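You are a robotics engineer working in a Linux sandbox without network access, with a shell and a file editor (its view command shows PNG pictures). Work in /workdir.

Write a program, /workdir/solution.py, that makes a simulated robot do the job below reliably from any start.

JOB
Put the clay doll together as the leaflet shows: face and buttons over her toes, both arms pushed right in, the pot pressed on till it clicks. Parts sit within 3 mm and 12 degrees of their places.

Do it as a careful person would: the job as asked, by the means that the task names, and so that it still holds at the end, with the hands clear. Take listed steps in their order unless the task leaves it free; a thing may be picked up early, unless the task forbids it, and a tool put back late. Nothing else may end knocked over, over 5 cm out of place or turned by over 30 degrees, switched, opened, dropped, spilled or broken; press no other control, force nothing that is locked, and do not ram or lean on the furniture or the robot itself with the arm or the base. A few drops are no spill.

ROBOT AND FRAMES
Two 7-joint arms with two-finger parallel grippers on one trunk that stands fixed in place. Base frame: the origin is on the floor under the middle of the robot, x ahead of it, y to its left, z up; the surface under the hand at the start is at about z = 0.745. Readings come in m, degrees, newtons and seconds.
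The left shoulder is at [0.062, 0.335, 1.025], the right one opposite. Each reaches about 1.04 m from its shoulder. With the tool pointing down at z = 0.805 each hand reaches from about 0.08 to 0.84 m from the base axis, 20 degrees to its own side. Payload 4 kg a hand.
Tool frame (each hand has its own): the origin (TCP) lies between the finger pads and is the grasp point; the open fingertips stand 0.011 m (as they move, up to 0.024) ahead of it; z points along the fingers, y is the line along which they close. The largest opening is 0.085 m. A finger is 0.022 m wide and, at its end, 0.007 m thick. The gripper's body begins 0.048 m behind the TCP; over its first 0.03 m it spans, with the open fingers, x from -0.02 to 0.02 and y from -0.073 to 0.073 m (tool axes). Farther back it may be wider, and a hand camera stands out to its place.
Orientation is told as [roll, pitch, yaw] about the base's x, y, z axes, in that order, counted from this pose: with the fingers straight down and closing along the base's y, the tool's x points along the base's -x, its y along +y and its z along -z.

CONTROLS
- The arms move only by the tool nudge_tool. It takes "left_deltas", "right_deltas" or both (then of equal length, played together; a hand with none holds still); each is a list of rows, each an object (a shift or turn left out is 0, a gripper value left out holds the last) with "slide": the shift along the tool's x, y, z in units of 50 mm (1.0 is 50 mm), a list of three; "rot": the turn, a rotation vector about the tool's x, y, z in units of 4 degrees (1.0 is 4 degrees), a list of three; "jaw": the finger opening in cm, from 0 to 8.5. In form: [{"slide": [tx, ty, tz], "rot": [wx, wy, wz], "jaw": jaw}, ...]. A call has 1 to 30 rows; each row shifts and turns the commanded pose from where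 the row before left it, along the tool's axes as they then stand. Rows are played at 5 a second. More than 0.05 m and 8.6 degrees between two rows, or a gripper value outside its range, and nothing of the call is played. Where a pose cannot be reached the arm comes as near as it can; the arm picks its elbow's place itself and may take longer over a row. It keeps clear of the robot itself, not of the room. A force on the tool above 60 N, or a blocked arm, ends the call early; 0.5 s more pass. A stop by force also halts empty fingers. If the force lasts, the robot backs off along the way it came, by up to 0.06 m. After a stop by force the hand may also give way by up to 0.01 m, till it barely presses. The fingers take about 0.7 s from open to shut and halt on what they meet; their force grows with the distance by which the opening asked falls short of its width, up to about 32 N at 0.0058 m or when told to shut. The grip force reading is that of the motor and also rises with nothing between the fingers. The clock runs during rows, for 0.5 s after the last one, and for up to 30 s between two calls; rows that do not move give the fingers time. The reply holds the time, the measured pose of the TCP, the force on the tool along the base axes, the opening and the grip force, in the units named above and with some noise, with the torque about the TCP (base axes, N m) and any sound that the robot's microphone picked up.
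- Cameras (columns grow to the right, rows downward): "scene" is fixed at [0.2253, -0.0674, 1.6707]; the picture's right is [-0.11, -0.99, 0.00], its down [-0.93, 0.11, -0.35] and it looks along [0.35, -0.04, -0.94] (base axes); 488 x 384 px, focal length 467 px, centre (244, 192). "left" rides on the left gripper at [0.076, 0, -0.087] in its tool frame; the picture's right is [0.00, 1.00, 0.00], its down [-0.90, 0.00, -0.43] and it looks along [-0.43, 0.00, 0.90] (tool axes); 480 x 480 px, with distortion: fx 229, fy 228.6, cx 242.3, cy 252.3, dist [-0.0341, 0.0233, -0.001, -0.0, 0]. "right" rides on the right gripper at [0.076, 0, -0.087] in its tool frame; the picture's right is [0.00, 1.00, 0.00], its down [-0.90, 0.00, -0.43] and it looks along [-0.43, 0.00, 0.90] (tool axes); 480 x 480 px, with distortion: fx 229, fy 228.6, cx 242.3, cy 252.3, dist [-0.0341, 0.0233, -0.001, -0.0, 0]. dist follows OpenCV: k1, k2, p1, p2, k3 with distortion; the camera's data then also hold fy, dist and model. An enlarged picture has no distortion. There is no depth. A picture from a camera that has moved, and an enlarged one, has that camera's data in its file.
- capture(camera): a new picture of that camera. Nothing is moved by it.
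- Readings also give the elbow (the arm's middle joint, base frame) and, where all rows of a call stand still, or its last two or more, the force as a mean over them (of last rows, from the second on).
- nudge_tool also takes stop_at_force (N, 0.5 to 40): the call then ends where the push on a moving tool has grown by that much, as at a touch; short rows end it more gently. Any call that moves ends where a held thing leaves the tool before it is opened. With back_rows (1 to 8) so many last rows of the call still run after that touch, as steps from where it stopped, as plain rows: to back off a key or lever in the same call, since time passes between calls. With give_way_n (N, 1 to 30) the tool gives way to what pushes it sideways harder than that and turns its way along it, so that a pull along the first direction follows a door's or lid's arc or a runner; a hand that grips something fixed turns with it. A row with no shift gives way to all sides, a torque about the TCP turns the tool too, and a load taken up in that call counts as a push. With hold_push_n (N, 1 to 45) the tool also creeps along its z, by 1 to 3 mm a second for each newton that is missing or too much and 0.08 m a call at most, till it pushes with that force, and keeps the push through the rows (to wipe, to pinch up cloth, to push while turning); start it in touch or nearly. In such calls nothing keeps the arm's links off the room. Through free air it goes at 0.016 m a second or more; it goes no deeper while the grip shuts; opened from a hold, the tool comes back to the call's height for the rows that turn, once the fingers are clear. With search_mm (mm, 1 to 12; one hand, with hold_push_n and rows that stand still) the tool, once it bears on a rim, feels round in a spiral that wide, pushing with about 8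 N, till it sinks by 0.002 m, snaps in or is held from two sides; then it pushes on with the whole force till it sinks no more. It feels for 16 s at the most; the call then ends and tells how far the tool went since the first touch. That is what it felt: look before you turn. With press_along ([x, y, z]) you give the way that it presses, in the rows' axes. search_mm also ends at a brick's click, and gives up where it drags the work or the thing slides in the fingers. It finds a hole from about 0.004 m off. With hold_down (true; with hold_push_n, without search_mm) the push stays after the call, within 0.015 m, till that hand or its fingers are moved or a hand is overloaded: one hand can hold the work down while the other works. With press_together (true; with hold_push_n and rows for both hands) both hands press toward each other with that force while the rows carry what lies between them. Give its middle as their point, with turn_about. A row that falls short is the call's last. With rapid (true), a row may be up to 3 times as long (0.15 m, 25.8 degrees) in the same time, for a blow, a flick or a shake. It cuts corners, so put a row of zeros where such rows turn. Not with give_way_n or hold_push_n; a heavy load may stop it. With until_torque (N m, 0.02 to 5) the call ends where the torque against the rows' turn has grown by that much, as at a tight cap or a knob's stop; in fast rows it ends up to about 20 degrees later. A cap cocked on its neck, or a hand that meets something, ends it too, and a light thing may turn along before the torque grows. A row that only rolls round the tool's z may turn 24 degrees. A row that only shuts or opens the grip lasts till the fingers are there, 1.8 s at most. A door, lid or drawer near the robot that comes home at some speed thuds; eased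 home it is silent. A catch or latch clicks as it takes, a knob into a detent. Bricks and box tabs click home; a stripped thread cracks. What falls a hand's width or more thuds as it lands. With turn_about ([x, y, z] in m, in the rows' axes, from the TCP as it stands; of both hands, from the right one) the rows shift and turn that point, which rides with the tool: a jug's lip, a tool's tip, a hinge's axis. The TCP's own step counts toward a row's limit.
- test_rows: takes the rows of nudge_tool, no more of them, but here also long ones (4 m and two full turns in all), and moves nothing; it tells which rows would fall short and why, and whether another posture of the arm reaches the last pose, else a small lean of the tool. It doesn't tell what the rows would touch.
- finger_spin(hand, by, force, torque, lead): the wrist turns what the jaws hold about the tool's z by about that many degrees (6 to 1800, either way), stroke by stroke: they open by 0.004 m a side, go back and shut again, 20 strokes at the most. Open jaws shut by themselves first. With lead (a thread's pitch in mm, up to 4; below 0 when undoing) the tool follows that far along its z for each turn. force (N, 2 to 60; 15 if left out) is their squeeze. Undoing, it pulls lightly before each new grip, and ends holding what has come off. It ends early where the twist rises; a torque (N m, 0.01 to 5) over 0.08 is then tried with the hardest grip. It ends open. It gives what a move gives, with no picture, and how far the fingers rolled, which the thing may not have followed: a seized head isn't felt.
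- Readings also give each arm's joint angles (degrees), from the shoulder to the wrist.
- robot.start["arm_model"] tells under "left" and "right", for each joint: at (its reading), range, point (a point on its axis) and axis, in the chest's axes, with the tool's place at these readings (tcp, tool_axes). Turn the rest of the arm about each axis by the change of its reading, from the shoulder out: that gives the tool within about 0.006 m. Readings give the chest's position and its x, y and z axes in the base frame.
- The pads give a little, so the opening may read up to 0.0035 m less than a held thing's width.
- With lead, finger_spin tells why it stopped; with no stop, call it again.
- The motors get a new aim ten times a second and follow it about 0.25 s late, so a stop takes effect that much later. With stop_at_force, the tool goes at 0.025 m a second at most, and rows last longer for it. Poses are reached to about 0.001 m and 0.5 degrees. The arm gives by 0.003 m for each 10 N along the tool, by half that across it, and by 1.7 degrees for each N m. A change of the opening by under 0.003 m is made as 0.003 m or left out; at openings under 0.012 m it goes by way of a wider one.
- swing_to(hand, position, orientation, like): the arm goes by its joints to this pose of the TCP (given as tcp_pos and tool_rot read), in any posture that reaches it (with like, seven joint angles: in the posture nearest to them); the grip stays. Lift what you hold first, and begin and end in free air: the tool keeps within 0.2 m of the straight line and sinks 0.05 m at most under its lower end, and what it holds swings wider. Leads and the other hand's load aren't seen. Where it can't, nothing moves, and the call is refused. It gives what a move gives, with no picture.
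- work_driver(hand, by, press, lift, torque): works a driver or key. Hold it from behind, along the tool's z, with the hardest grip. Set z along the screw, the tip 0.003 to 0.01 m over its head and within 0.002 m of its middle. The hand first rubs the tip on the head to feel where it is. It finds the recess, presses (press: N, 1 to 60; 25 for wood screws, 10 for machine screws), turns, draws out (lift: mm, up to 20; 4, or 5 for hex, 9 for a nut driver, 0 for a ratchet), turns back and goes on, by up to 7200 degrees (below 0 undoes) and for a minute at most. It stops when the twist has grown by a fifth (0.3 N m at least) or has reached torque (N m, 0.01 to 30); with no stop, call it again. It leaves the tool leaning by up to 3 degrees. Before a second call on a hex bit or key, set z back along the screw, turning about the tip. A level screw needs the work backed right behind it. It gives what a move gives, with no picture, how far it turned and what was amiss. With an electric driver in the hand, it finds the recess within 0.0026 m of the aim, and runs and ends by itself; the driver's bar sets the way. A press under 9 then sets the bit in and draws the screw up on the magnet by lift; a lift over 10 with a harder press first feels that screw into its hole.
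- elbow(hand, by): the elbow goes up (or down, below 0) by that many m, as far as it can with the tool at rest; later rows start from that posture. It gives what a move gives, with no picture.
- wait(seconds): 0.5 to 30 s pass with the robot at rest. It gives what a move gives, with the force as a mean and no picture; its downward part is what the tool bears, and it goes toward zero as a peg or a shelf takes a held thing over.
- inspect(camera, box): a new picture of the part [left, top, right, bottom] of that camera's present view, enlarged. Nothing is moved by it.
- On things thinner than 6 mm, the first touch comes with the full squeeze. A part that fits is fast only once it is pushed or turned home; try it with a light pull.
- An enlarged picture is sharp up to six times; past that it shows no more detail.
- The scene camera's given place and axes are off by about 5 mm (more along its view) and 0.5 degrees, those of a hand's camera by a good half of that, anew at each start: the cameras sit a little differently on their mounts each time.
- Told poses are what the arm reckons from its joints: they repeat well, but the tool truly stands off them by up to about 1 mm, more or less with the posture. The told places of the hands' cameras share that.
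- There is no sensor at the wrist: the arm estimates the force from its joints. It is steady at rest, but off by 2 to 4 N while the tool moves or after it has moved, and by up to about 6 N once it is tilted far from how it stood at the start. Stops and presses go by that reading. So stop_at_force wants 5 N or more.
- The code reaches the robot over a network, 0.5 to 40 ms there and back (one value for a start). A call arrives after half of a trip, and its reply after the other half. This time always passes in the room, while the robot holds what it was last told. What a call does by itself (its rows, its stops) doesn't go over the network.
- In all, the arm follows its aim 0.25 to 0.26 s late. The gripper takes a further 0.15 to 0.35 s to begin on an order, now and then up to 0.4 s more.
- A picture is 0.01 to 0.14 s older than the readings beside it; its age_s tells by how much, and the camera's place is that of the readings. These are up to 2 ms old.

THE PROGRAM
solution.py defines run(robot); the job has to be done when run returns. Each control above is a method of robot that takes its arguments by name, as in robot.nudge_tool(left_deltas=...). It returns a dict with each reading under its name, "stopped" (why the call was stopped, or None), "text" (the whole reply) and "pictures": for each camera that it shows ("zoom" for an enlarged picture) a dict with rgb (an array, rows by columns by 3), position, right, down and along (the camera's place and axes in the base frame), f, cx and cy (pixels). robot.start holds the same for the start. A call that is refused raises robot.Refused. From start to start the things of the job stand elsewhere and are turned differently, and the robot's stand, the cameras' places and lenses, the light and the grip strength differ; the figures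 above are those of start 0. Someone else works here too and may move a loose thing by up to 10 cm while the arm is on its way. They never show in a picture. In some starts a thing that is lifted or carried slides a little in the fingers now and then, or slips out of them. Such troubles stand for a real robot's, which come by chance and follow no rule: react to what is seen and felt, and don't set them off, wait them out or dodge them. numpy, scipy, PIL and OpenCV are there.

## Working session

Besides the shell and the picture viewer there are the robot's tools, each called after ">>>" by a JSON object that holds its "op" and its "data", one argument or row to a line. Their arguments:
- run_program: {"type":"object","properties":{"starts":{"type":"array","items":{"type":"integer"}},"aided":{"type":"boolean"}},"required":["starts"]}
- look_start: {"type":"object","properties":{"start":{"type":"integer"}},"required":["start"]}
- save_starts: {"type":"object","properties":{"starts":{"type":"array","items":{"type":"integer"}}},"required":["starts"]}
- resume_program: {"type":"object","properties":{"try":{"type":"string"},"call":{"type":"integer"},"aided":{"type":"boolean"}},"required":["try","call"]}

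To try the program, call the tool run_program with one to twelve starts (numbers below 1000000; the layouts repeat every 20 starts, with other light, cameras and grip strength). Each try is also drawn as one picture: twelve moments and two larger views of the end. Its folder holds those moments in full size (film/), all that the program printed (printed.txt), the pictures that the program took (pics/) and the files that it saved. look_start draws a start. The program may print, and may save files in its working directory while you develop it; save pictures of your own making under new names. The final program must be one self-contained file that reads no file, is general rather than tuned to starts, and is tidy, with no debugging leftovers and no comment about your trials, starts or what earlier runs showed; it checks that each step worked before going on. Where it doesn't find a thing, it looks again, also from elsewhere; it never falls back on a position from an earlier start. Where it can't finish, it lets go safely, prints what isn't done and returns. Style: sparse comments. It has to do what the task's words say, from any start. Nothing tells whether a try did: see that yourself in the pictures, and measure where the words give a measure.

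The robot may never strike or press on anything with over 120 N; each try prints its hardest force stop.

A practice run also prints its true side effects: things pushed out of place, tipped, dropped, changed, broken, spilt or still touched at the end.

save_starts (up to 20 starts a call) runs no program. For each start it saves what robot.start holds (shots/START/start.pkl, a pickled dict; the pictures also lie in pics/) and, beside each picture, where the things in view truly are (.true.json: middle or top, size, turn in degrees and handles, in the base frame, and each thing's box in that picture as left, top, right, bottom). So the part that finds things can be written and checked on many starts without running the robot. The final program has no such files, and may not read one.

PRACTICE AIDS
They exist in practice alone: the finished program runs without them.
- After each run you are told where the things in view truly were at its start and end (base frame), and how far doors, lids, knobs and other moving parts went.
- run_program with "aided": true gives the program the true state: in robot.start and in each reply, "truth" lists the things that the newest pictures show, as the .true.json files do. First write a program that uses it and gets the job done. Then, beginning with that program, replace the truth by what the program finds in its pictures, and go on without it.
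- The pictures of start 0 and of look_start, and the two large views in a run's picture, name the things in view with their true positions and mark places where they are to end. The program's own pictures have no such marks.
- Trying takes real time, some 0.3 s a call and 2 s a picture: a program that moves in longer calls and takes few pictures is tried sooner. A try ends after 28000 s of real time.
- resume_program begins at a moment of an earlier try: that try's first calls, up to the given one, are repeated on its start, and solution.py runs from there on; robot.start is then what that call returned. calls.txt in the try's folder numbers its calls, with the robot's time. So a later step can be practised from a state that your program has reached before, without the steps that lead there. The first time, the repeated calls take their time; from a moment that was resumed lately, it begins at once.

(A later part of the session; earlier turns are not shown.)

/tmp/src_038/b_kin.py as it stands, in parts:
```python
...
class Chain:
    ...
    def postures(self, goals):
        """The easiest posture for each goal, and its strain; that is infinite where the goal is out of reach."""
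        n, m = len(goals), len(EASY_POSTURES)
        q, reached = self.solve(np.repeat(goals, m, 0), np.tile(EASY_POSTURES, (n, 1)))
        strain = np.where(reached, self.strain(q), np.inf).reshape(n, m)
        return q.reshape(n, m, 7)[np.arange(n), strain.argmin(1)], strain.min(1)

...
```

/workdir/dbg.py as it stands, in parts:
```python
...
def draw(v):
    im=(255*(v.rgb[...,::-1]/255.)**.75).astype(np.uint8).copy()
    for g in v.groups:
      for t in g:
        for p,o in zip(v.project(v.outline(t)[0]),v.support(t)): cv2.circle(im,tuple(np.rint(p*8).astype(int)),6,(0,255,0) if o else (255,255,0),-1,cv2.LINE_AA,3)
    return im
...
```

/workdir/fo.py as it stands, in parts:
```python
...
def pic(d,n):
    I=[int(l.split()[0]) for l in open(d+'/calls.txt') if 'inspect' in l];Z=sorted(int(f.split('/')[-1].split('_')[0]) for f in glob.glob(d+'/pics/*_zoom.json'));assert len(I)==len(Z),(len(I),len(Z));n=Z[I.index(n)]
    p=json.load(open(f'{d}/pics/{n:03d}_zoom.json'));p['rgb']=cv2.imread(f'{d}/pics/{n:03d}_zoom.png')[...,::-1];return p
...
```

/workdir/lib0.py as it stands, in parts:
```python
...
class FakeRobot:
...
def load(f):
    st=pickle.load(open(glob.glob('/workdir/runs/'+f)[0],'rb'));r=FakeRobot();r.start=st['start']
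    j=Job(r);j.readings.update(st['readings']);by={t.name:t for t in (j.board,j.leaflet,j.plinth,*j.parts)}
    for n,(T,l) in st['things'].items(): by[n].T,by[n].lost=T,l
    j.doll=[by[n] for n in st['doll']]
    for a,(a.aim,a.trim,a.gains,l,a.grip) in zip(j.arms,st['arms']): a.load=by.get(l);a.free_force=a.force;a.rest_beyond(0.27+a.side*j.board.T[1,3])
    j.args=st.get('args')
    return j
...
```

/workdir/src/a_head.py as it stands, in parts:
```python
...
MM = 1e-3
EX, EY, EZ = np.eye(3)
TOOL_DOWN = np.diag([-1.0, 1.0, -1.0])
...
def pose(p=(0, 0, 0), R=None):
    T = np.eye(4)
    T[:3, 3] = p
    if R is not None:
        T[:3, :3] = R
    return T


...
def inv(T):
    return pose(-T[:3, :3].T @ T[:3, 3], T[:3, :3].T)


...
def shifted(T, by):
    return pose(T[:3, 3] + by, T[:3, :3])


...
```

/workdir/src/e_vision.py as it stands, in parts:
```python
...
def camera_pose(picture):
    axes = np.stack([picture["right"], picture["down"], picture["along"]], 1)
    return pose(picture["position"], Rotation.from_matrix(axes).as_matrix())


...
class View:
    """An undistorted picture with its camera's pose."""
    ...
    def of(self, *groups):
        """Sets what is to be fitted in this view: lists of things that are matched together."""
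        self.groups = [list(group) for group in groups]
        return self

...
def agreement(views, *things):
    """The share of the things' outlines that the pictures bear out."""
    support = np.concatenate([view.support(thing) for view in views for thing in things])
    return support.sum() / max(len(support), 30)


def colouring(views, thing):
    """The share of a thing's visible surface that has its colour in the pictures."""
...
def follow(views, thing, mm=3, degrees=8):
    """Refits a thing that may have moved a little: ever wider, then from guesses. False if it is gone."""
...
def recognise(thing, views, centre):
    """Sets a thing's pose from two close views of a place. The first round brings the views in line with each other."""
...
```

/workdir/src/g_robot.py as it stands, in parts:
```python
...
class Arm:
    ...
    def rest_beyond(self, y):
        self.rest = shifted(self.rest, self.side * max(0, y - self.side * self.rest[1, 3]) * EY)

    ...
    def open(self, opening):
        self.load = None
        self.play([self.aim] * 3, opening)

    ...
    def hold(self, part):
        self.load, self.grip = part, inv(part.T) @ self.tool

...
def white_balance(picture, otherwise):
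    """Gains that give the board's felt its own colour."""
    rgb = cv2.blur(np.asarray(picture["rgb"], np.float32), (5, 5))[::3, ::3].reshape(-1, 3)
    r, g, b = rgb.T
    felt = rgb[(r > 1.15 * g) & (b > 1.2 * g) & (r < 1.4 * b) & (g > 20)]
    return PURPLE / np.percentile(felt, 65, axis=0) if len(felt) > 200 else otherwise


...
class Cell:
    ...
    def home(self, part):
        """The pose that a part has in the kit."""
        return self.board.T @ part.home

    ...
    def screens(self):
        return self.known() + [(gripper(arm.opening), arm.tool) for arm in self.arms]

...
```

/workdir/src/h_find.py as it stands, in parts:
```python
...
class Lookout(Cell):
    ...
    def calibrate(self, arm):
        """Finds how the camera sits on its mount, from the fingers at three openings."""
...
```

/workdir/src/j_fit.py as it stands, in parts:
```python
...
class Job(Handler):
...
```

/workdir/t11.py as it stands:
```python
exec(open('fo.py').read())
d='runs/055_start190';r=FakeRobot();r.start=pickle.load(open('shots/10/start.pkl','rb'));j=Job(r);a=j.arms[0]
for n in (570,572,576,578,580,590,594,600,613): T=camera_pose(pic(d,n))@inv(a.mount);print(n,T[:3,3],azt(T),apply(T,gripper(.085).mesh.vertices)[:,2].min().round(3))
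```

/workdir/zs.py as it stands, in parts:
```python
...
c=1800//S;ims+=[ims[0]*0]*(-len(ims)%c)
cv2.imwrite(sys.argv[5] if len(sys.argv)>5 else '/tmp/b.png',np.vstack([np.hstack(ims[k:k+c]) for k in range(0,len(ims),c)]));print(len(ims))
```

```bash
cd /workdir && cat > rp.py <<'EOF'
exec(open('fo.py').read())
def sett(j,a,t,w=None):
    a.aim=t;j.readings[a.name+'_tcp_pos']=t[:3,3];j.readings[a.name+'_tool_rot']=Rotation.from_matrix(t[:3,:3]@TOOL_DOWN).as_euler('xyz',degrees=True)
    j.readings[a.name+'_joint angles']=np.degrees(a.chain.postures(t[None])[0][0])
    if w is not None: j.readings[a.name+'_opening']=w
    if a.load: a.load.T=t@inv(a.grip)
def see(j,a,d,n,w=None):
    q=pic(d,n);sett(j,a,camera_pose(q)@inv(a.mount),w);return View(q,camera_pose(q)@a.trim,a.gains,j.screens())
def rebuild(d,s,board):
    r=FakeRobot();r.start=pickle.load(open(f'shots/{s}/start.pkl','rb'));j=Job(r)
    I=[int(l.split()[0]) for l in open(d+'/calls.txt') if 'inspect' in l]
    for k,a in enumerate(j.arms):
        todo=I[3*k:3*k+3];cur={}
        def op(w,a=a): cur['v']=see(j,a,d,todo.pop(0),w)
        a.open=op;a.look=lambda *x:cur['v'];j.calibrate(a);del a.open,a.look
        f=sorted(glob.glob(d+f'/pics/0[1-6]*_{a.name}.png'))[-1];a.gains=white_balance({'rgb':cv2.imread(f)[...,::-1]},1)
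        a.rest_beyond(.27+a.side*board[1]);sett(j,a,a.rest,.085)
    j.board.T=j.plinth.T=pose((*board,.755));j.board.lost=j.plinth.lost=False
    for p in j.parts: p.T=j.home(p);p.lost=False
    return j
EOF
cat > t12.py <<'EOF'
exec(open('rp.py').read())
d='runs/055_start190';j=rebuild(d,190,(.628,-.035));L,R=j.arms;print(L.trim[:3,3]*1000,R.trim[:3,3]*1000);p=j.parts[6];p.lost=True;ims=[]
def rep(n,V,ok=None):
    print(n,ok,f'{agreement(V,p):.2f} {colouring(V,p):.2f}',p.centre*1000,p.T[:3,2]);ims.extend(cv2.resize(draw(v),(360,360)) for v in V)
V=[see(j,R,d,n,.085) for n in(70,74)];recognise(p,V,np.array([.7675,-.185,.762]));p.lost=False;rep(70,V)
for n in(473,475): v=see(j,R,d,n,.04).of([p]);rep(n,[v],follow([v],p,(3,3,.5),(.3,.3,2)))
v=see(j,R,d,483,.028).of([p]);p.T=shifted(p.T,25*MM*EZ);rep(483,[v],follow([v],p,2));R.hold(p)
for n,m in((488,491),(532,536)):
    v=see(j,R,d,n).of([p]);rep(n,[v],follow([v],p,2));R.hold(p)
    w=see(j,L,d,m,.04).of([p]);rep(m,[w],follow([w],p,1.5,1))
    recognise(p,[v,w],p.centre);rep('both',[v,w]);sett(j,L,L.rest)
ims+=[ims[0]*0]*(-len(ims)%5);cv2.imwrite('/tmp/b.png',np.vstack([np.hstack(ims[k:k+5]) for k in range(0,len(ims),5)]))
EOF
./py t12.py; grep -n "def make_pot" -A10 src/d_shapes.py
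```

```text
[3.23 0.05 6.95] [ 0.83 -3.2  -0.14]
70 None 0.57 0.86 [ 768.   -183.14  754.87] [-0.03  0.33 -0.95]
473 True 0.47 0.78 [ 767.27 -183.74  754.91] [-0.03  0.32 -0.95]
475 True 0.46 0.78 [ 765.97 -185.22  755.23] [-0.03  0.32 -0.95]
483 True 0.58 0.59 [ 767.52 -183.87  777.75] [-0.01 -0.01 -1.  ]
488 True 0.53 0.59 [416.8  -15.66 864.67] [-0.42  0.8  -0.42]
491 False 0.26 0.57 [413.73 -13.98 864.54] [-0.44  0.8  -0.42]
both None 0.86 0.74 [416.51 -16.09 863.63] [ 0.79 -0.61  0.1 ]
532 True 0.53 0.79 [498.65 -16.1  863.14] [-0.23  0.69 -0.68]
536 False 0.27 0.77 [497.47 -16.95 864.94] [-0.23  0.69 -0.68]
both None 0.82 0.77 [498.66 -17.07 862.24] [ 0.59 -0.59  0.55]
61:def make_pot():
62-    belly = smooth([(7.9, 0), (13.4, 5), (14.85, 11), (13.15, 17), (8.85, 21.35)], 11)
63-    profile = [(0, 8), (2.4, 8), (2.4, 0), *belly, (10.65, 25), (8.35, 25), (0, 25)]
64-    return Mesh((lathe(profile), ["dark"] * 2 + ["ochre"] * 13 + ["skin"]))
65-
66-
67-def make_arm(side, knots, bangle):
68-    line, fine = smooth(knots, 14), smooth(knots, 201)
69-    along = turn(EX, -90 * side).T
70-    sleeve = lathe([(0, 0), (5.1, 0), (6.5, 2.5), (6.9, 6), (6.05, 9), (3.5, 12), (0, 12.8)], 24) @ along
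71-    peg = lathe([(0, -10), (-1.6, -10), (-2.5, -9), (-2.5, 0)], 4) @ along
```

View /tmp/b.png

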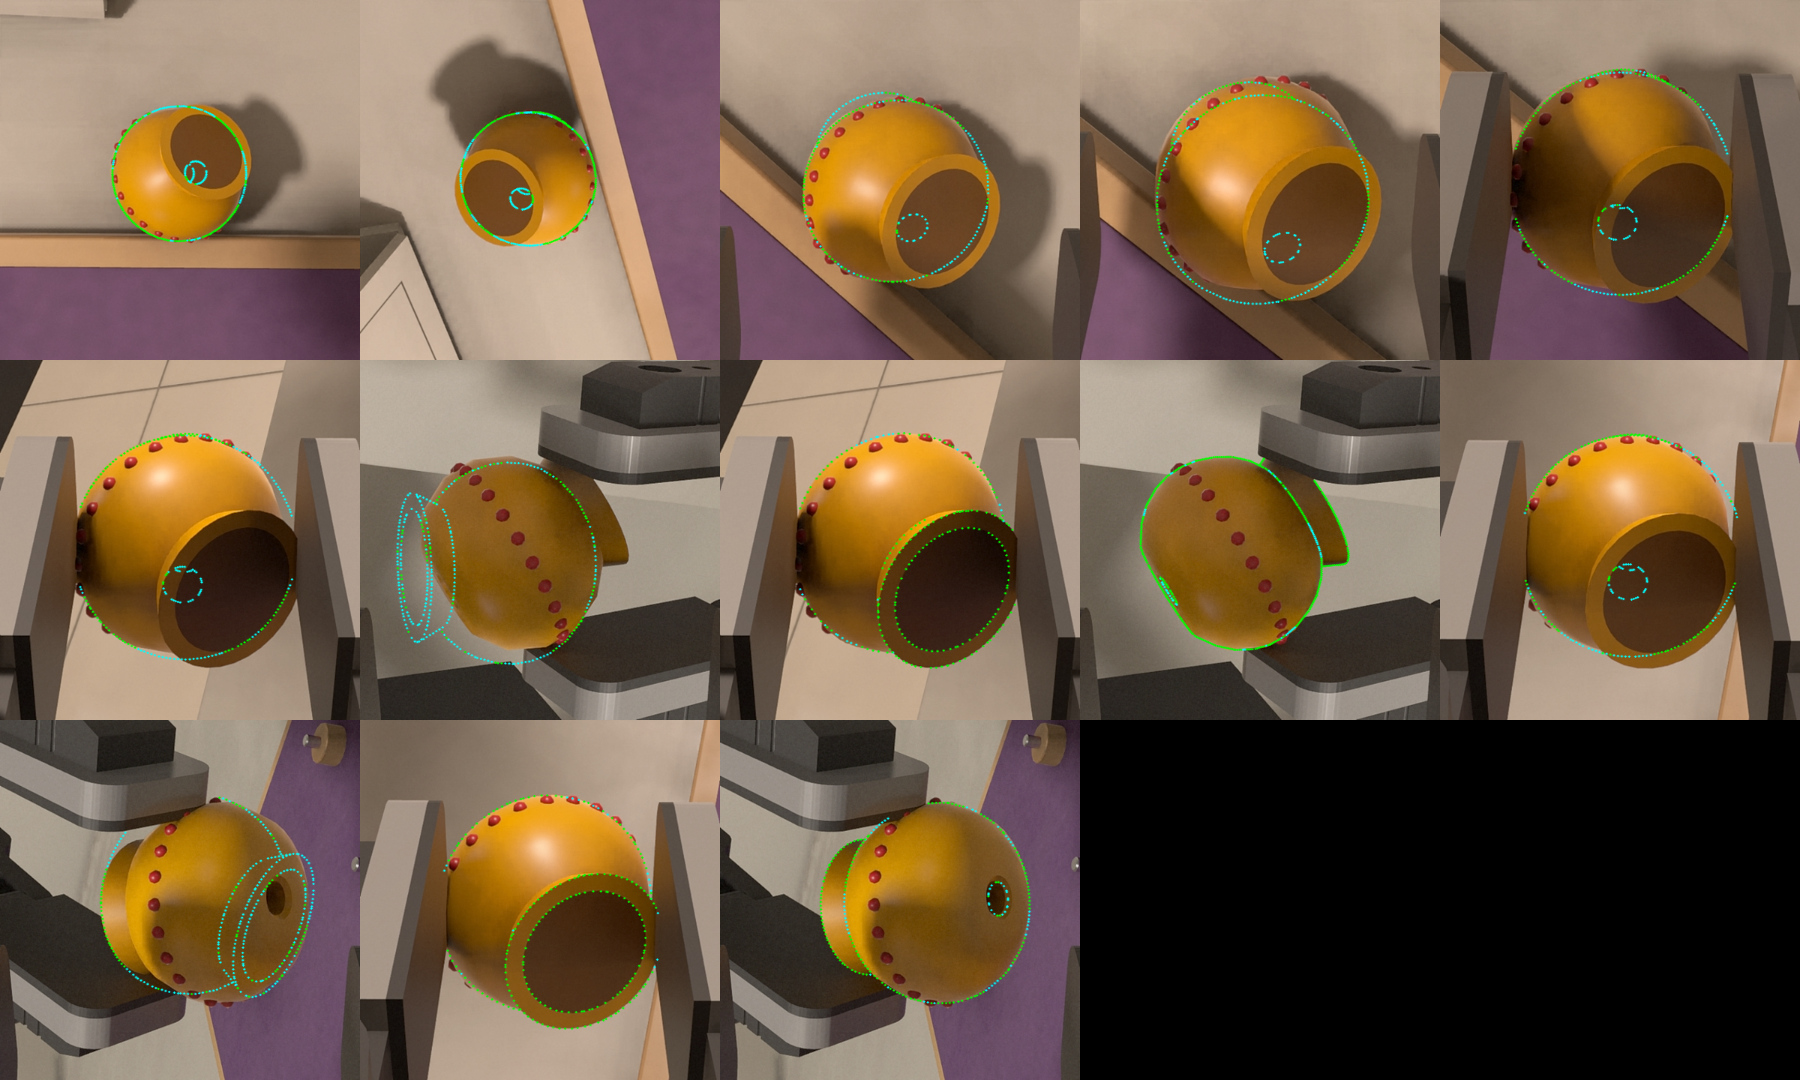

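```bash
cd /workdir && wc -l src/*.py && cat src/g_robot.py
```

```text
    95 src/a_head.py
    76 src/b_kin.py
   129 src/c_mesh.py
   159 src/d_shapes.py
   357 src/e_vision.py
   107 src/f_parts.py
   309 src/g_robot.py
   307 src/h_find.py
   270 src/i_take.py
   380 src/j_fit.py
  2189 total

# ---------------------------------------------------------------- the robot

class Arm:
    """One arm with its camera. Rows count from the commanded pose, so that is kept in aim."""

    def __init__(self, cell, name):
        start = cell.robot.start
        self.cell, self.name = cell, name
        self.chain = Chain(start["arm_model"][name], pose(start["chest position"], np.array(start["chest axes"]).T))
        self.side = self.chain.side
        self.rest = pose((0.45, 0.27 * self.side, 1.04), aim(-75 * self.side, 20, True))
        self.aim = self.tool
        self.lens = start["pictures"][name]
        self.mount = inv(self.tool) @ camera_pose(self.lens)
        self.trim, self.gains = np.eye(4), 1
        self.load = self.grip = self.free_force = None

    def reading(self, key):
        return np.array(self.cell.readings[f"{self.name}_{key}"], float)

    @property
    def tool(self):
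        R = Rotation.from_euler("xyz", self.reading("tool_rot"), degrees=True).as_matrix()
        return pose(self.reading("tcp_pos"), R @ TOOL_DOWN)

    @property
    def camera(self):
        return self.tool @ self.mount @ self.trim

    @property
    def joints(self):
        return np.radians(self.reading("joint angles"))

    @property
    def opening(self):
        return float(self.reading("opening"))

    @property
    def force(self):
        return self.reading("wrist_force")

    @property
    def forearm(self):
        elbow, wrist = self.chain.forward(self.joints)[2][0, [3, 5]]
        return (np.linspace(elbow, wrist, 8)[:, None] + 0.075 * directions(40)).reshape(-1, 3)

    @property
    def carried(self):
        """Points of the load in the tool's frame."""
        return apply(inv(self.grip), self.load.cloud[::4]) if self.load else None

    def rest_beyond(self, y):
        self.rest = shifted(self.rest, self.side * max(0, y - self.side * self.rest[1, 3]) * EY)

    def rows(self, poses):
        steps = [inv(A) @ B for A, B in zip([self.aim, *poses], poses)]
        return [{"slide": (D[:3, 3] / 0.05).tolist(), "rot": (np.degrees(rotvec(D[:3, :3])) / 4).tolist()}
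                for D in steps]

    def play(self, poses, jaw=None):
        for first in range(0, len(poses), 30):
            batch = poses[first:first + 30]
            rows = self.rows(batch)
            if jaw is not None:
                rows[0]["jaw"] = float(np.clip(100 * jaw, 0, 8.5))
            reply = self.cell.call("nudge_tool", **{f"{self.name}_deltas": rows})
            self.check(reply, batch[-1])

    def check(self, reply, goal):
        fault = reply["stopped"] or next((key for key in reply if "out of reach" in key), None)
        self.aim = self.tool if fault else goal
        if self.load and "left the tool" in (fault or ""):
            fault = f"the {self.load.name} has slid in the fingers"
            self.play([self.aim] * 5, 0)
        if self.load and self.opening < 3 * MM:
            fault = f"the {self.load.name} slipped out of the fingers"
            self.load.lost, self.load = True, None
        if fault:
            raise Trouble(fault)

    def move(self, T, step=0.02, pause=0):
        self.play(between(self.aim, T, step, 6) + [T] * pause)

    def settle(self, T, within=0.2 * MM, tries=6):
        """Corrects the aim till the tool reads as T."""
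        for _ in range(tries):
            distance, angle = gap(self.tool, T)
            if distance < within and angle < 0.25:
                break
            miss = inv(self.tool) @ T
            self.move(self.aim @ twist(0.7 * np.concatenate([miss[:3, 3], rotvec(miss[:3, :3])])), pause=1)

    def swing(self, T):
        like = self.chain.postures(T[None])[0][0]
        angles = Rotation.from_matrix(T[:3, :3] @ TOOL_DOWN).as_euler("xyz", degrees=True)
        reply = self.cell.call("swing_to", hand=self.name, position=T[:3, 3].tolist(), orientation=angles.tolist(),
                               like=np.degrees(like).tolist())
        self.check(reply, T)

    def open(self, opening):
        self.load = None
        self.play([self.aim] * 3, opening)

    def shut(self):
        self.free_force = self.force
        self.play([self.aim] * 4, 0)

    def hold(self, part):
        self.load, self.grip = part, inv(part.T) @ self.tool

    def slip(self):
        """How far the load has slid in the fingers, as the camera sees it."""
        view, held = self.look(self.load.points).of([self.load]), self.load.T
        follow([view], self.load, 2)
        return (self.load.T - held)[:3, 3]

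    def look(self, points=None, margin=6 * MM):
        """The whole picture, or the part of it that shows the points, enlarged."""
        if points is None:
            picture = self.cell.call("capture", camera=self.name)["pictures"][self.name]
            self.gains = white_balance(picture, self.gains)
        else:
            p = apply(inv(self.camera), points)
            scale = self.lens["f"] / np.maximum(p[:, 2:], 0.02)
            pixels = p[:, :2] * scale + [self.lens["cx"], self.lens["cy"]]
            low, high = (pixels - margin * scale).min(0), (pixels + margin * scale).max(0)
            size = len(self.lens["rgb"])
            half = int(np.clip((high - low).max() / 2, size / 12, size / 2))
            x, y = np.clip((low + high) / 2, half, size - half).astype(int).tolist()
            box = [x - half, y - half, x + half, y + half]
            picture = self.cell.call("inspect", camera=self.name, box=box)["pictures"]["zoom"]
        return View(picture, camera_pose(picture) @ self.trim, self.gains, self.cell.screens())


def white_balance(picture, otherwise):
    """Gains that give the board's felt its own colour."""
    rgb = cv2.blur(np.asarray(picture["rgb"], np.float32), (5, 5))[::3, ::3].reshape(-1, 3)
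    r, g, b = rgb.T
    felt = rgb[(r > 1.15 * g) & (b > 1.2 * g) & (r < 1.4 * b) & (g > 20)]
    return PURPLE / np.percentile(felt, 65, axis=0) if len(felt) > 200 else otherwise


class Obstacles:
    """Points that a hand has to keep clear of, over the board and the table."""

    def __init__(self, board, clouds):
        self.to_board, self.points = inv(board.T), np.vstack(clouds)

    @cached_property
    def tree(self):
        return cKDTree(self.points)

    def heights(self, points, tcp):
        """How high the points are over what lies under them. Far from the board and the fingers that may be clutter."""
        p = apply(self.to_board, points)
        off = (np.abs(p[:, :2]) - BOARD[:2]).max(1)
        cluttered = (off > 0.1) & (np.linalg.norm(points - tcp, axis=1) > 0.14)
        return p[:, 2] + BOARD[2] * (off > 2 * MM) - 0.09 * cluttered

    def room(self, T, opening, load=None):
        """The room that a hand at T has to spare; load holds points, in the tool's frame, of what it carries."""
        hand = gripper(opening)
        corners = hand.mesh.vertices
        room = (self.heights(apply(T, corners), T[:3, 3]) - 0.3 * MM + 0.05 * np.minimum(corners[:, 2], 0)).min()
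        if room > -3 * MM:
            room = min(room, hand.room(apply(inv(T), self.points)))
        if load is not None:
            points = apply(T, load)
            room = min(room, self.tree.query(points, distance_upper_bound=FAR)[0].min() - MM,
                       self.heights(points, T[:3, 3]).min())
        return room


class Cell:
    """The robot, what is known of the things around it, and ways to move among them."""

    def __init__(self, robot):
        self.robot, self.readings, self.clicks = robot, dict(robot.start), 0
        self.arms = [Arm(self, name) for name in HANDS]
        self.board, self.plinth = Thing("board", make_board()), Thing("plinth", make_plinth())
        self.board.cloud = self.board.cloud[self.board.cloud[:, 2] > MM]
        self.leaflet = Thing("leaflet", make_leaflet(), 10 * MM)
        self.parts, self.doll = make_parts(), [self.plinth]
        self.bodice, self.failed_sights = self.parts[2], []

    def call(self, control, **arguments):
        try:
            reply = getattr(self.robot, control)(**arguments)
        except self.robot.Refused as refusal:
            raise Trouble(f"{control} was refused: {refusal}") from refusal
        self.readings.update(reply)
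        self.clicks += any(word in str(reply.get("heard")) for word in ("snap", "click"))
        for arm in self.arms:
            if arm.load:
                arm.load.T = arm.tool @ inv(arm.grip)
        return reply

    def other(self, arm):
        return self.arms[arm is self.arms[0]]

    def free_hand(self, place):
        return max((arm for arm in self.arms if not arm.load), key=lambda arm: arm.side * place[1])

    def seat(self, part):
        """The pose that a part has on the finished doll."""
        return self.bodice.T @ pose(part.place - self.bodice.place) if part.side else self.plinth.T @ pose(part.place)

    def home(self, part):
        """The pose that a part has in the kit."""
        return self.board.T @ part.home

    def known(self):
        """Things with their poses. A lost part may be where it began or, if it is next in turn, on the doll."""
        things = [thing for thing in (self.board, self.leaflet, self.plinth) if thing.T is not None]
        things += [part for part in self.parts if part in self.doll or not part.lost]
        due = [part for part in self.parts if part not in self.doll and self.plinth in things][:1]
        return [*((thing, thing.T) for thing in things), *((part, self.seat(part)) for part in due if part.lost),
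                *((part, self.home(part)) for part in self.parts if due and part not in things)]

    def screens(self):
        return self.known() + [(gripper(arm.opening), arm.tool) for arm in self.arms]

    def obstacles(self, without=(), hand=None, more=()):
        clouds = [apply(T, thing.cloud) for thing, T in self.known() if thing not in without]
        if hand:
            clouds += [apply(hand.tool, gripper(hand.opening).cloud), hand.forearm]
        return Obstacles(self.board, [*clouds, *more])

    def routes(self, arm, goal):
        """Ways to a pose as lists of legs: the direct one first, then wider and wider ones."""
        start = arm.aim
        distance, angle = gap(start, goal)
        if distance < 0.1 and angle < 25:
            yield [between(start, goal, 0.015, 5)]
        lowest = min(start[2, 3], goal[2, 3])
        for detour, rise, back in product(([], [arm.rest]), (0, 0.04, 0.08, 0.13, 0.18, 0.24, 0.3), (0, 0.05)):
            ends = [[backed(T, back)] * (back > 0) for T in (start, goal)]
            for end, T in zip(ends, (backed(start, back), backed(goal, back))):
                end += [shifted(T, (lowest + rise - T[2, 3]) * EZ)] * bool(T[2, 3] < lowest + rise)
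            leaving, coming = [start, *ends[0]], [*ends[1][::-1], goal]
            here, reached = arm.chain.solve(leaving[-1][None], [arm.joints])
            stops = [*detour, coming[0]]
            postures, strains = arm.chain.postures(np.array(stops))
            if reached[0] and np.isfinite(strains).all():
                up, down = ([between(A, B, 0.02, 5) for A, B in zip(way, way[1:])] for way in (leaving, coming))
                yield up + [arm.chain.sweep(a, b) + [T] for a, b, T in zip([*here, *postures], postures, stops)] + down

    def travel(self, arm, goal):
        """Takes the hand to a pose through free air, and lets it come to rest."""
        distance, angle = gap(arm.aim, arm.tool)
        if distance > 8 * MM or angle > 3:
            arm.aim = arm.tool
        obstacles, load = self.obstacles([arm.load], self.other(arm)), arm.carried
        ends = [(T[:3, 3], obstacles.room(T, arm.opening, load)) for T in (arm.aim, goal)]
        if ends[1][1] < -MM:
            raise Trouble(f"there is no room for the {arm.name} hand")

        def tightness(T):
            wanted = min(18 * MM, *(room + 0.1 * np.linalg.norm(T[:3, 3] - p) for p, room in ends))
            return (wanted - obstacles.room(T, arm.opening, load)) / (max(wanted, 0) + 2 * MM)

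        best, route = 0.75, None
        for legs in self.routes(arm, goal):
            poses = sum(legs, [])
            passed = list(takewhile(lambda value: value < best, map(tightness, poses)))
            if len(passed) == len(poses):
                best, route = max(passed), legs
            if best < 0.3:
                break
        if not route:
            raise Trouble(f"the {arm.name} hand has no free way")
        for leg in route[:-1] + [route[-1] + [goal] * 2]:
            arm.play(slowed(arm.aim, leg))

    def park(self, *arms):
        for arm in arms:
            if gap(arm.aim, arm.rest)[0] > 5 * MM:
                self.travel(arm, arm.rest)
            if np.abs(arm.joints - arm.chain.postures(arm.rest[None])[0]).max() > 0.5:
                arm.swing(arm.rest)
            if not arm.load and arm.opening < 0.08:
                arm.open(0.085)

    def take_view(self, arm, points, dislike, keep_off=(), distance=0.19):
        """Brings a hand's camera to where it sees the points; dislike gives the cost of each line of sight.

        keep_off lists poses that the other hand is about to take."""
        other, target = self.other(arm), points.mean(0)
        axes = np.array([aim(*angles) for angles in product(range(0, 360, 15), range(5, 80, 10), (True, False))])
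        sights = unit([(x, y, 1) for x in (-0.45, 0, 0.45) for y in (-0.6, -0.3, 0)])
        cameras = np.array([arm.mount[:3, 3] + d * arm.mount[:3, :3] @ sight
                            for d in (distance, 1.25 * distance, 1.6 * distance) for sight in sights])
        rays = np.einsum("nij,mj->nmi", axes, cameras - arm.mount[:3, 3])
        cost = dislike(unit(rays)) + 2 * np.linalg.norm(rays, axis=2) / distance + np.tile(4 * (1 - sights[:, 2]), 3)
        cost += 2 * np.maximum(0, arm.side * axes[:, 1, 2:])
        obstacles = self.obstacles([arm.load], other, [apply(T, gripper(other.opening).cloud) for T in keep_off])
        screens = [(gripper(other.opening), T) for T in keep_off[:1]] + [(self.leaflet, self.leaflet.T)]
        order = np.argsort(cost.ravel())
        for first in range(0, 3000, 600):
            n, m = np.unravel_index(order[first:first + 600], cost.shape)
            poses = np.array([pose(target - R @ camera, R) for R, camera in zip(axes[n], cameras[m])])
            total = cost[n, m] + arm.chain.postures(poses)[1]
            for T in poses[np.argsort(total)[:np.isfinite(total).sum()]]:
                eye = apply(T, arm.mount[:3, 3])
                hidden = (thing.mesh.hides(apply(inv(F), eye), apply(inv(F), points)).mean() for thing, F in screens)
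                if obstacles.room(T, arm.opening) > 15 * MM and max(hidden) <= 0.4:
                    return self.travel(arm, T)
        raise Trouble("there is no place to look from")
```

```bash
cd /workdir && cat t10.py && cat t12.py && cat rp.py && cat e.py ed.py | head -60
```

```text
exec(open('fo.py').read())
def st194(n=376):
    d='runs/055_start194';r=FakeRobot();r.start=pickle.load(open('shots/14/start.pkl','rb'));j=Job(r);a=j.arms[0]
    j.board.T=pose((.628,.065,.755));j.board.lost=False;j.plinth.T=j.board.T;j.plinth.lost=False
    o=load(sorted(glob.glob('runs/034_start34/state_*.pkl'),key=lambda f:int(f.split('_')[-1][:-4]))[0][5:]);j.leaflet.T=o.leaflet.T;j.leaflet.lost=False
    for p,q in zip(j.parts,o.parts): p.T=q.T;p.lost=False
    for p in j.parts[:4]: p.T=j.seat(p);j.doll.append(p)
    for x in j.arms: x.rest_beyond(0.27+x.side*.065)
    q=pic(d,n);T=camera_pose(q)@inv(a.mount)
    for x,t in zip(j.arms,(T,j.arms[1].rest)):
        x.aim=t;j.readings[x.name+'_tcp_pos']=t[:3,3];j.readings[x.name+'_tool_rot']=Rotation.from_matrix(t[:3,:3]@TOOL_DOWN).as_euler('xyz',degrees=True);j.readings[x.name+'_joint angles']=np.degrees(x.chain.postures(t[None])[0][0])
    j.readings['left_opening']=.038;p=j.parts[4];p.T=shifted(p.T,25*MM*EZ);a.hold(p);return j,a,p
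if __name__=='__main__':
  j,a,p=st194();print(a.tool[:3,3],azt(a.tool),p.centre,np.degrees(a.joints))
  ob=j.obstacles([p],j.arms[1]);goal=a.rest;load_=a.carried
  ends=[(T[:3,3],ob.room(T,a.opening,load_)) for T in(a.aim,goal)];print(ends[0][1]*1000,ends[1][1]*1000)
  for legs in j.routes(a,goal):
    P=sum(legs,[]);R=np.array([ob.room(T,a.opening,load_) for T in P]);W=np.array([min(18*MM,*(r+.1*np.linalg.norm(T[:3,3]-q) for q,r in ends)) for T in P]);t=(W-R)/(np.maximum(W,0)+2*MM)
    print([len(l) for l in legs],f'{t.max():.2f} at {t.argmax()} room {R[t.argmax()]*1000:.1f}')
  for rise in (0,.04,.08,.13,.18,.24):
    print(rise,[a.chain.solve(shifted(backed(a.aim,b),rise*EZ)[None],[a.joints])[1] for b in(0,.05)])
exec(open('rp.py').read())
d='runs/055_start190';j=rebuild(d,190,(.628,-.035));L,R=j.arms;print(L.trim[:3,3]*1000,R.trim[:3,3]*1000);p=j.parts[6];p.lost=True;ims=[]
def rep(n,V,ok=None):
    print(n,ok,f'{agreement(V,p):.2f} {colouring(V,p):.2f}',p.centre*1000,p.T[:3,2]);ims.extend(cv2.resize(draw(v),(360,360)) for v in V)
V=[see(j,R,d,n,.085) for n in(70,74)];recognise(p,V,np.array([.7675,-.185,.762]));p.lost=False;rep(70,V)
for n in(473,475): v=see(j,R,d,n,.04).of([p]);rep(n,[v],follow([v],p,(3,3,.5),(.3,.3,2)))
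v=see(j,R,d,483,.028).of([p]);p.T=shifted(p.T,25*MM*EZ);rep(483,[v],follow([v],p,2));R.hold(p)
for n,m in((488,491),(532,536)):
    v=see(j,R,d,n).of([p]);rep(n,[v],follow([v],p,2));R.hold(p)
    w=see(j,L,d,m,.04).of([p]);rep(m,[w],follow([w],p,1.5,1))
    recognise(p,[v,w],p.centre);rep('both',[v,w]);sett(j,L,L.rest)
ims+=[ims[0]*0]*(-len(ims)%5);cv2.imwrite('/tmp/b.png',np.vstack([np.hstack(ims[k:k+5]) for k in range(0,len(ims),5)]))
exec(open('fo.py').read())
def sett(j,a,t,w=None):
    a.aim=t;j.readings[a.name+'_tcp_pos']=t[:3,3];j.readings[a.name+'_tool_rot']=Rotation.from_matrix(t[:3,:3]@TOOL_DOWN).as_euler('xyz',degrees=True)
    j.readings[a.name+'_joint angles']=np.degrees(a.chain.postures(t[None])[0][0])
    if w is not None: j.readings[a.name+'_opening']=w
    if a.load: a.load.T=t@inv(a.grip)
def see(j,a,d,n,w=None):
    q=pic(d,n);sett(j,a,camera_pose(q)@inv(a.mount),w);return View(q,camera_pose(q)@a.trim,a.gains,j.screens())
def rebuild(d,s,board):
    r=FakeRobot();r.start=pickle.load(open(f'shots/{s}/start.pkl','rb'));j=Job(r)
    I=[int(l.split()[0]) for l in open(d+'/calls.txt') if 'inspect' in l]
    for k,a in enumerate(j.arms):
        todo=I[3*k:3*k+3];cur={}
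        def op(w,a=a): cur['v']=see(j,a,d,todo.pop(0),w)
        a.open=op;a.look=lambda *x:cur['v'];j.calibrate(a);del a.open,a.look
        f=sorted(glob.glob(d+f'/pics/0[1-6]*_{a.name}.png'))[-1];a.gains=white_balance({'rgb':cv2.imread(f)[...,::-1]},1)
        a.rest_beyond(.27+a.side*board[1]);sett(j,a,a.rest,.085)
    j.board.T=j.plinth.T=pose((*board,.755));j.board.lost=j.plinth.lost=False
    for p in j.parts: p.T=j.home(p);p.lost=False
    return j
from ed import *
cut('src/i_take.py','        drawn = (part.T','        return best_of(results)','''        drawn = (part.T - self.home(part))[:3, 3] @ outward
        results = [(0.5, drawn)]
        for out in np.arange(0, 19, 3) * MM:
            stand.T = shifted(self.board.T, (drawn - out) * outward)
            fit([view.of([stand])], [Play([stand], 1.5, 0.5, pose(stand.centre))], (3, 1.5, 0.7))
            seen = (part.T - stand.T @ part.home)[:3, 3] @ outward
            results.append((agreement([view], stand) - 10 * abs(drawn - seen), seen))
''')
def sub(f,a,b):
    f='/workdir/'+f;s=open(f).read();assert s.count(a)==1,(f,a,s.count(a));open(f,'w').write(s.replace(a,b))
def cut(f,a,b,new):
    f='/workdir/'+f;s=open(f).read();i=s.index(a);j=s.index(b,i) if b else len(s);open(f,'w').write(s[:i]+new+s[j:])
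```

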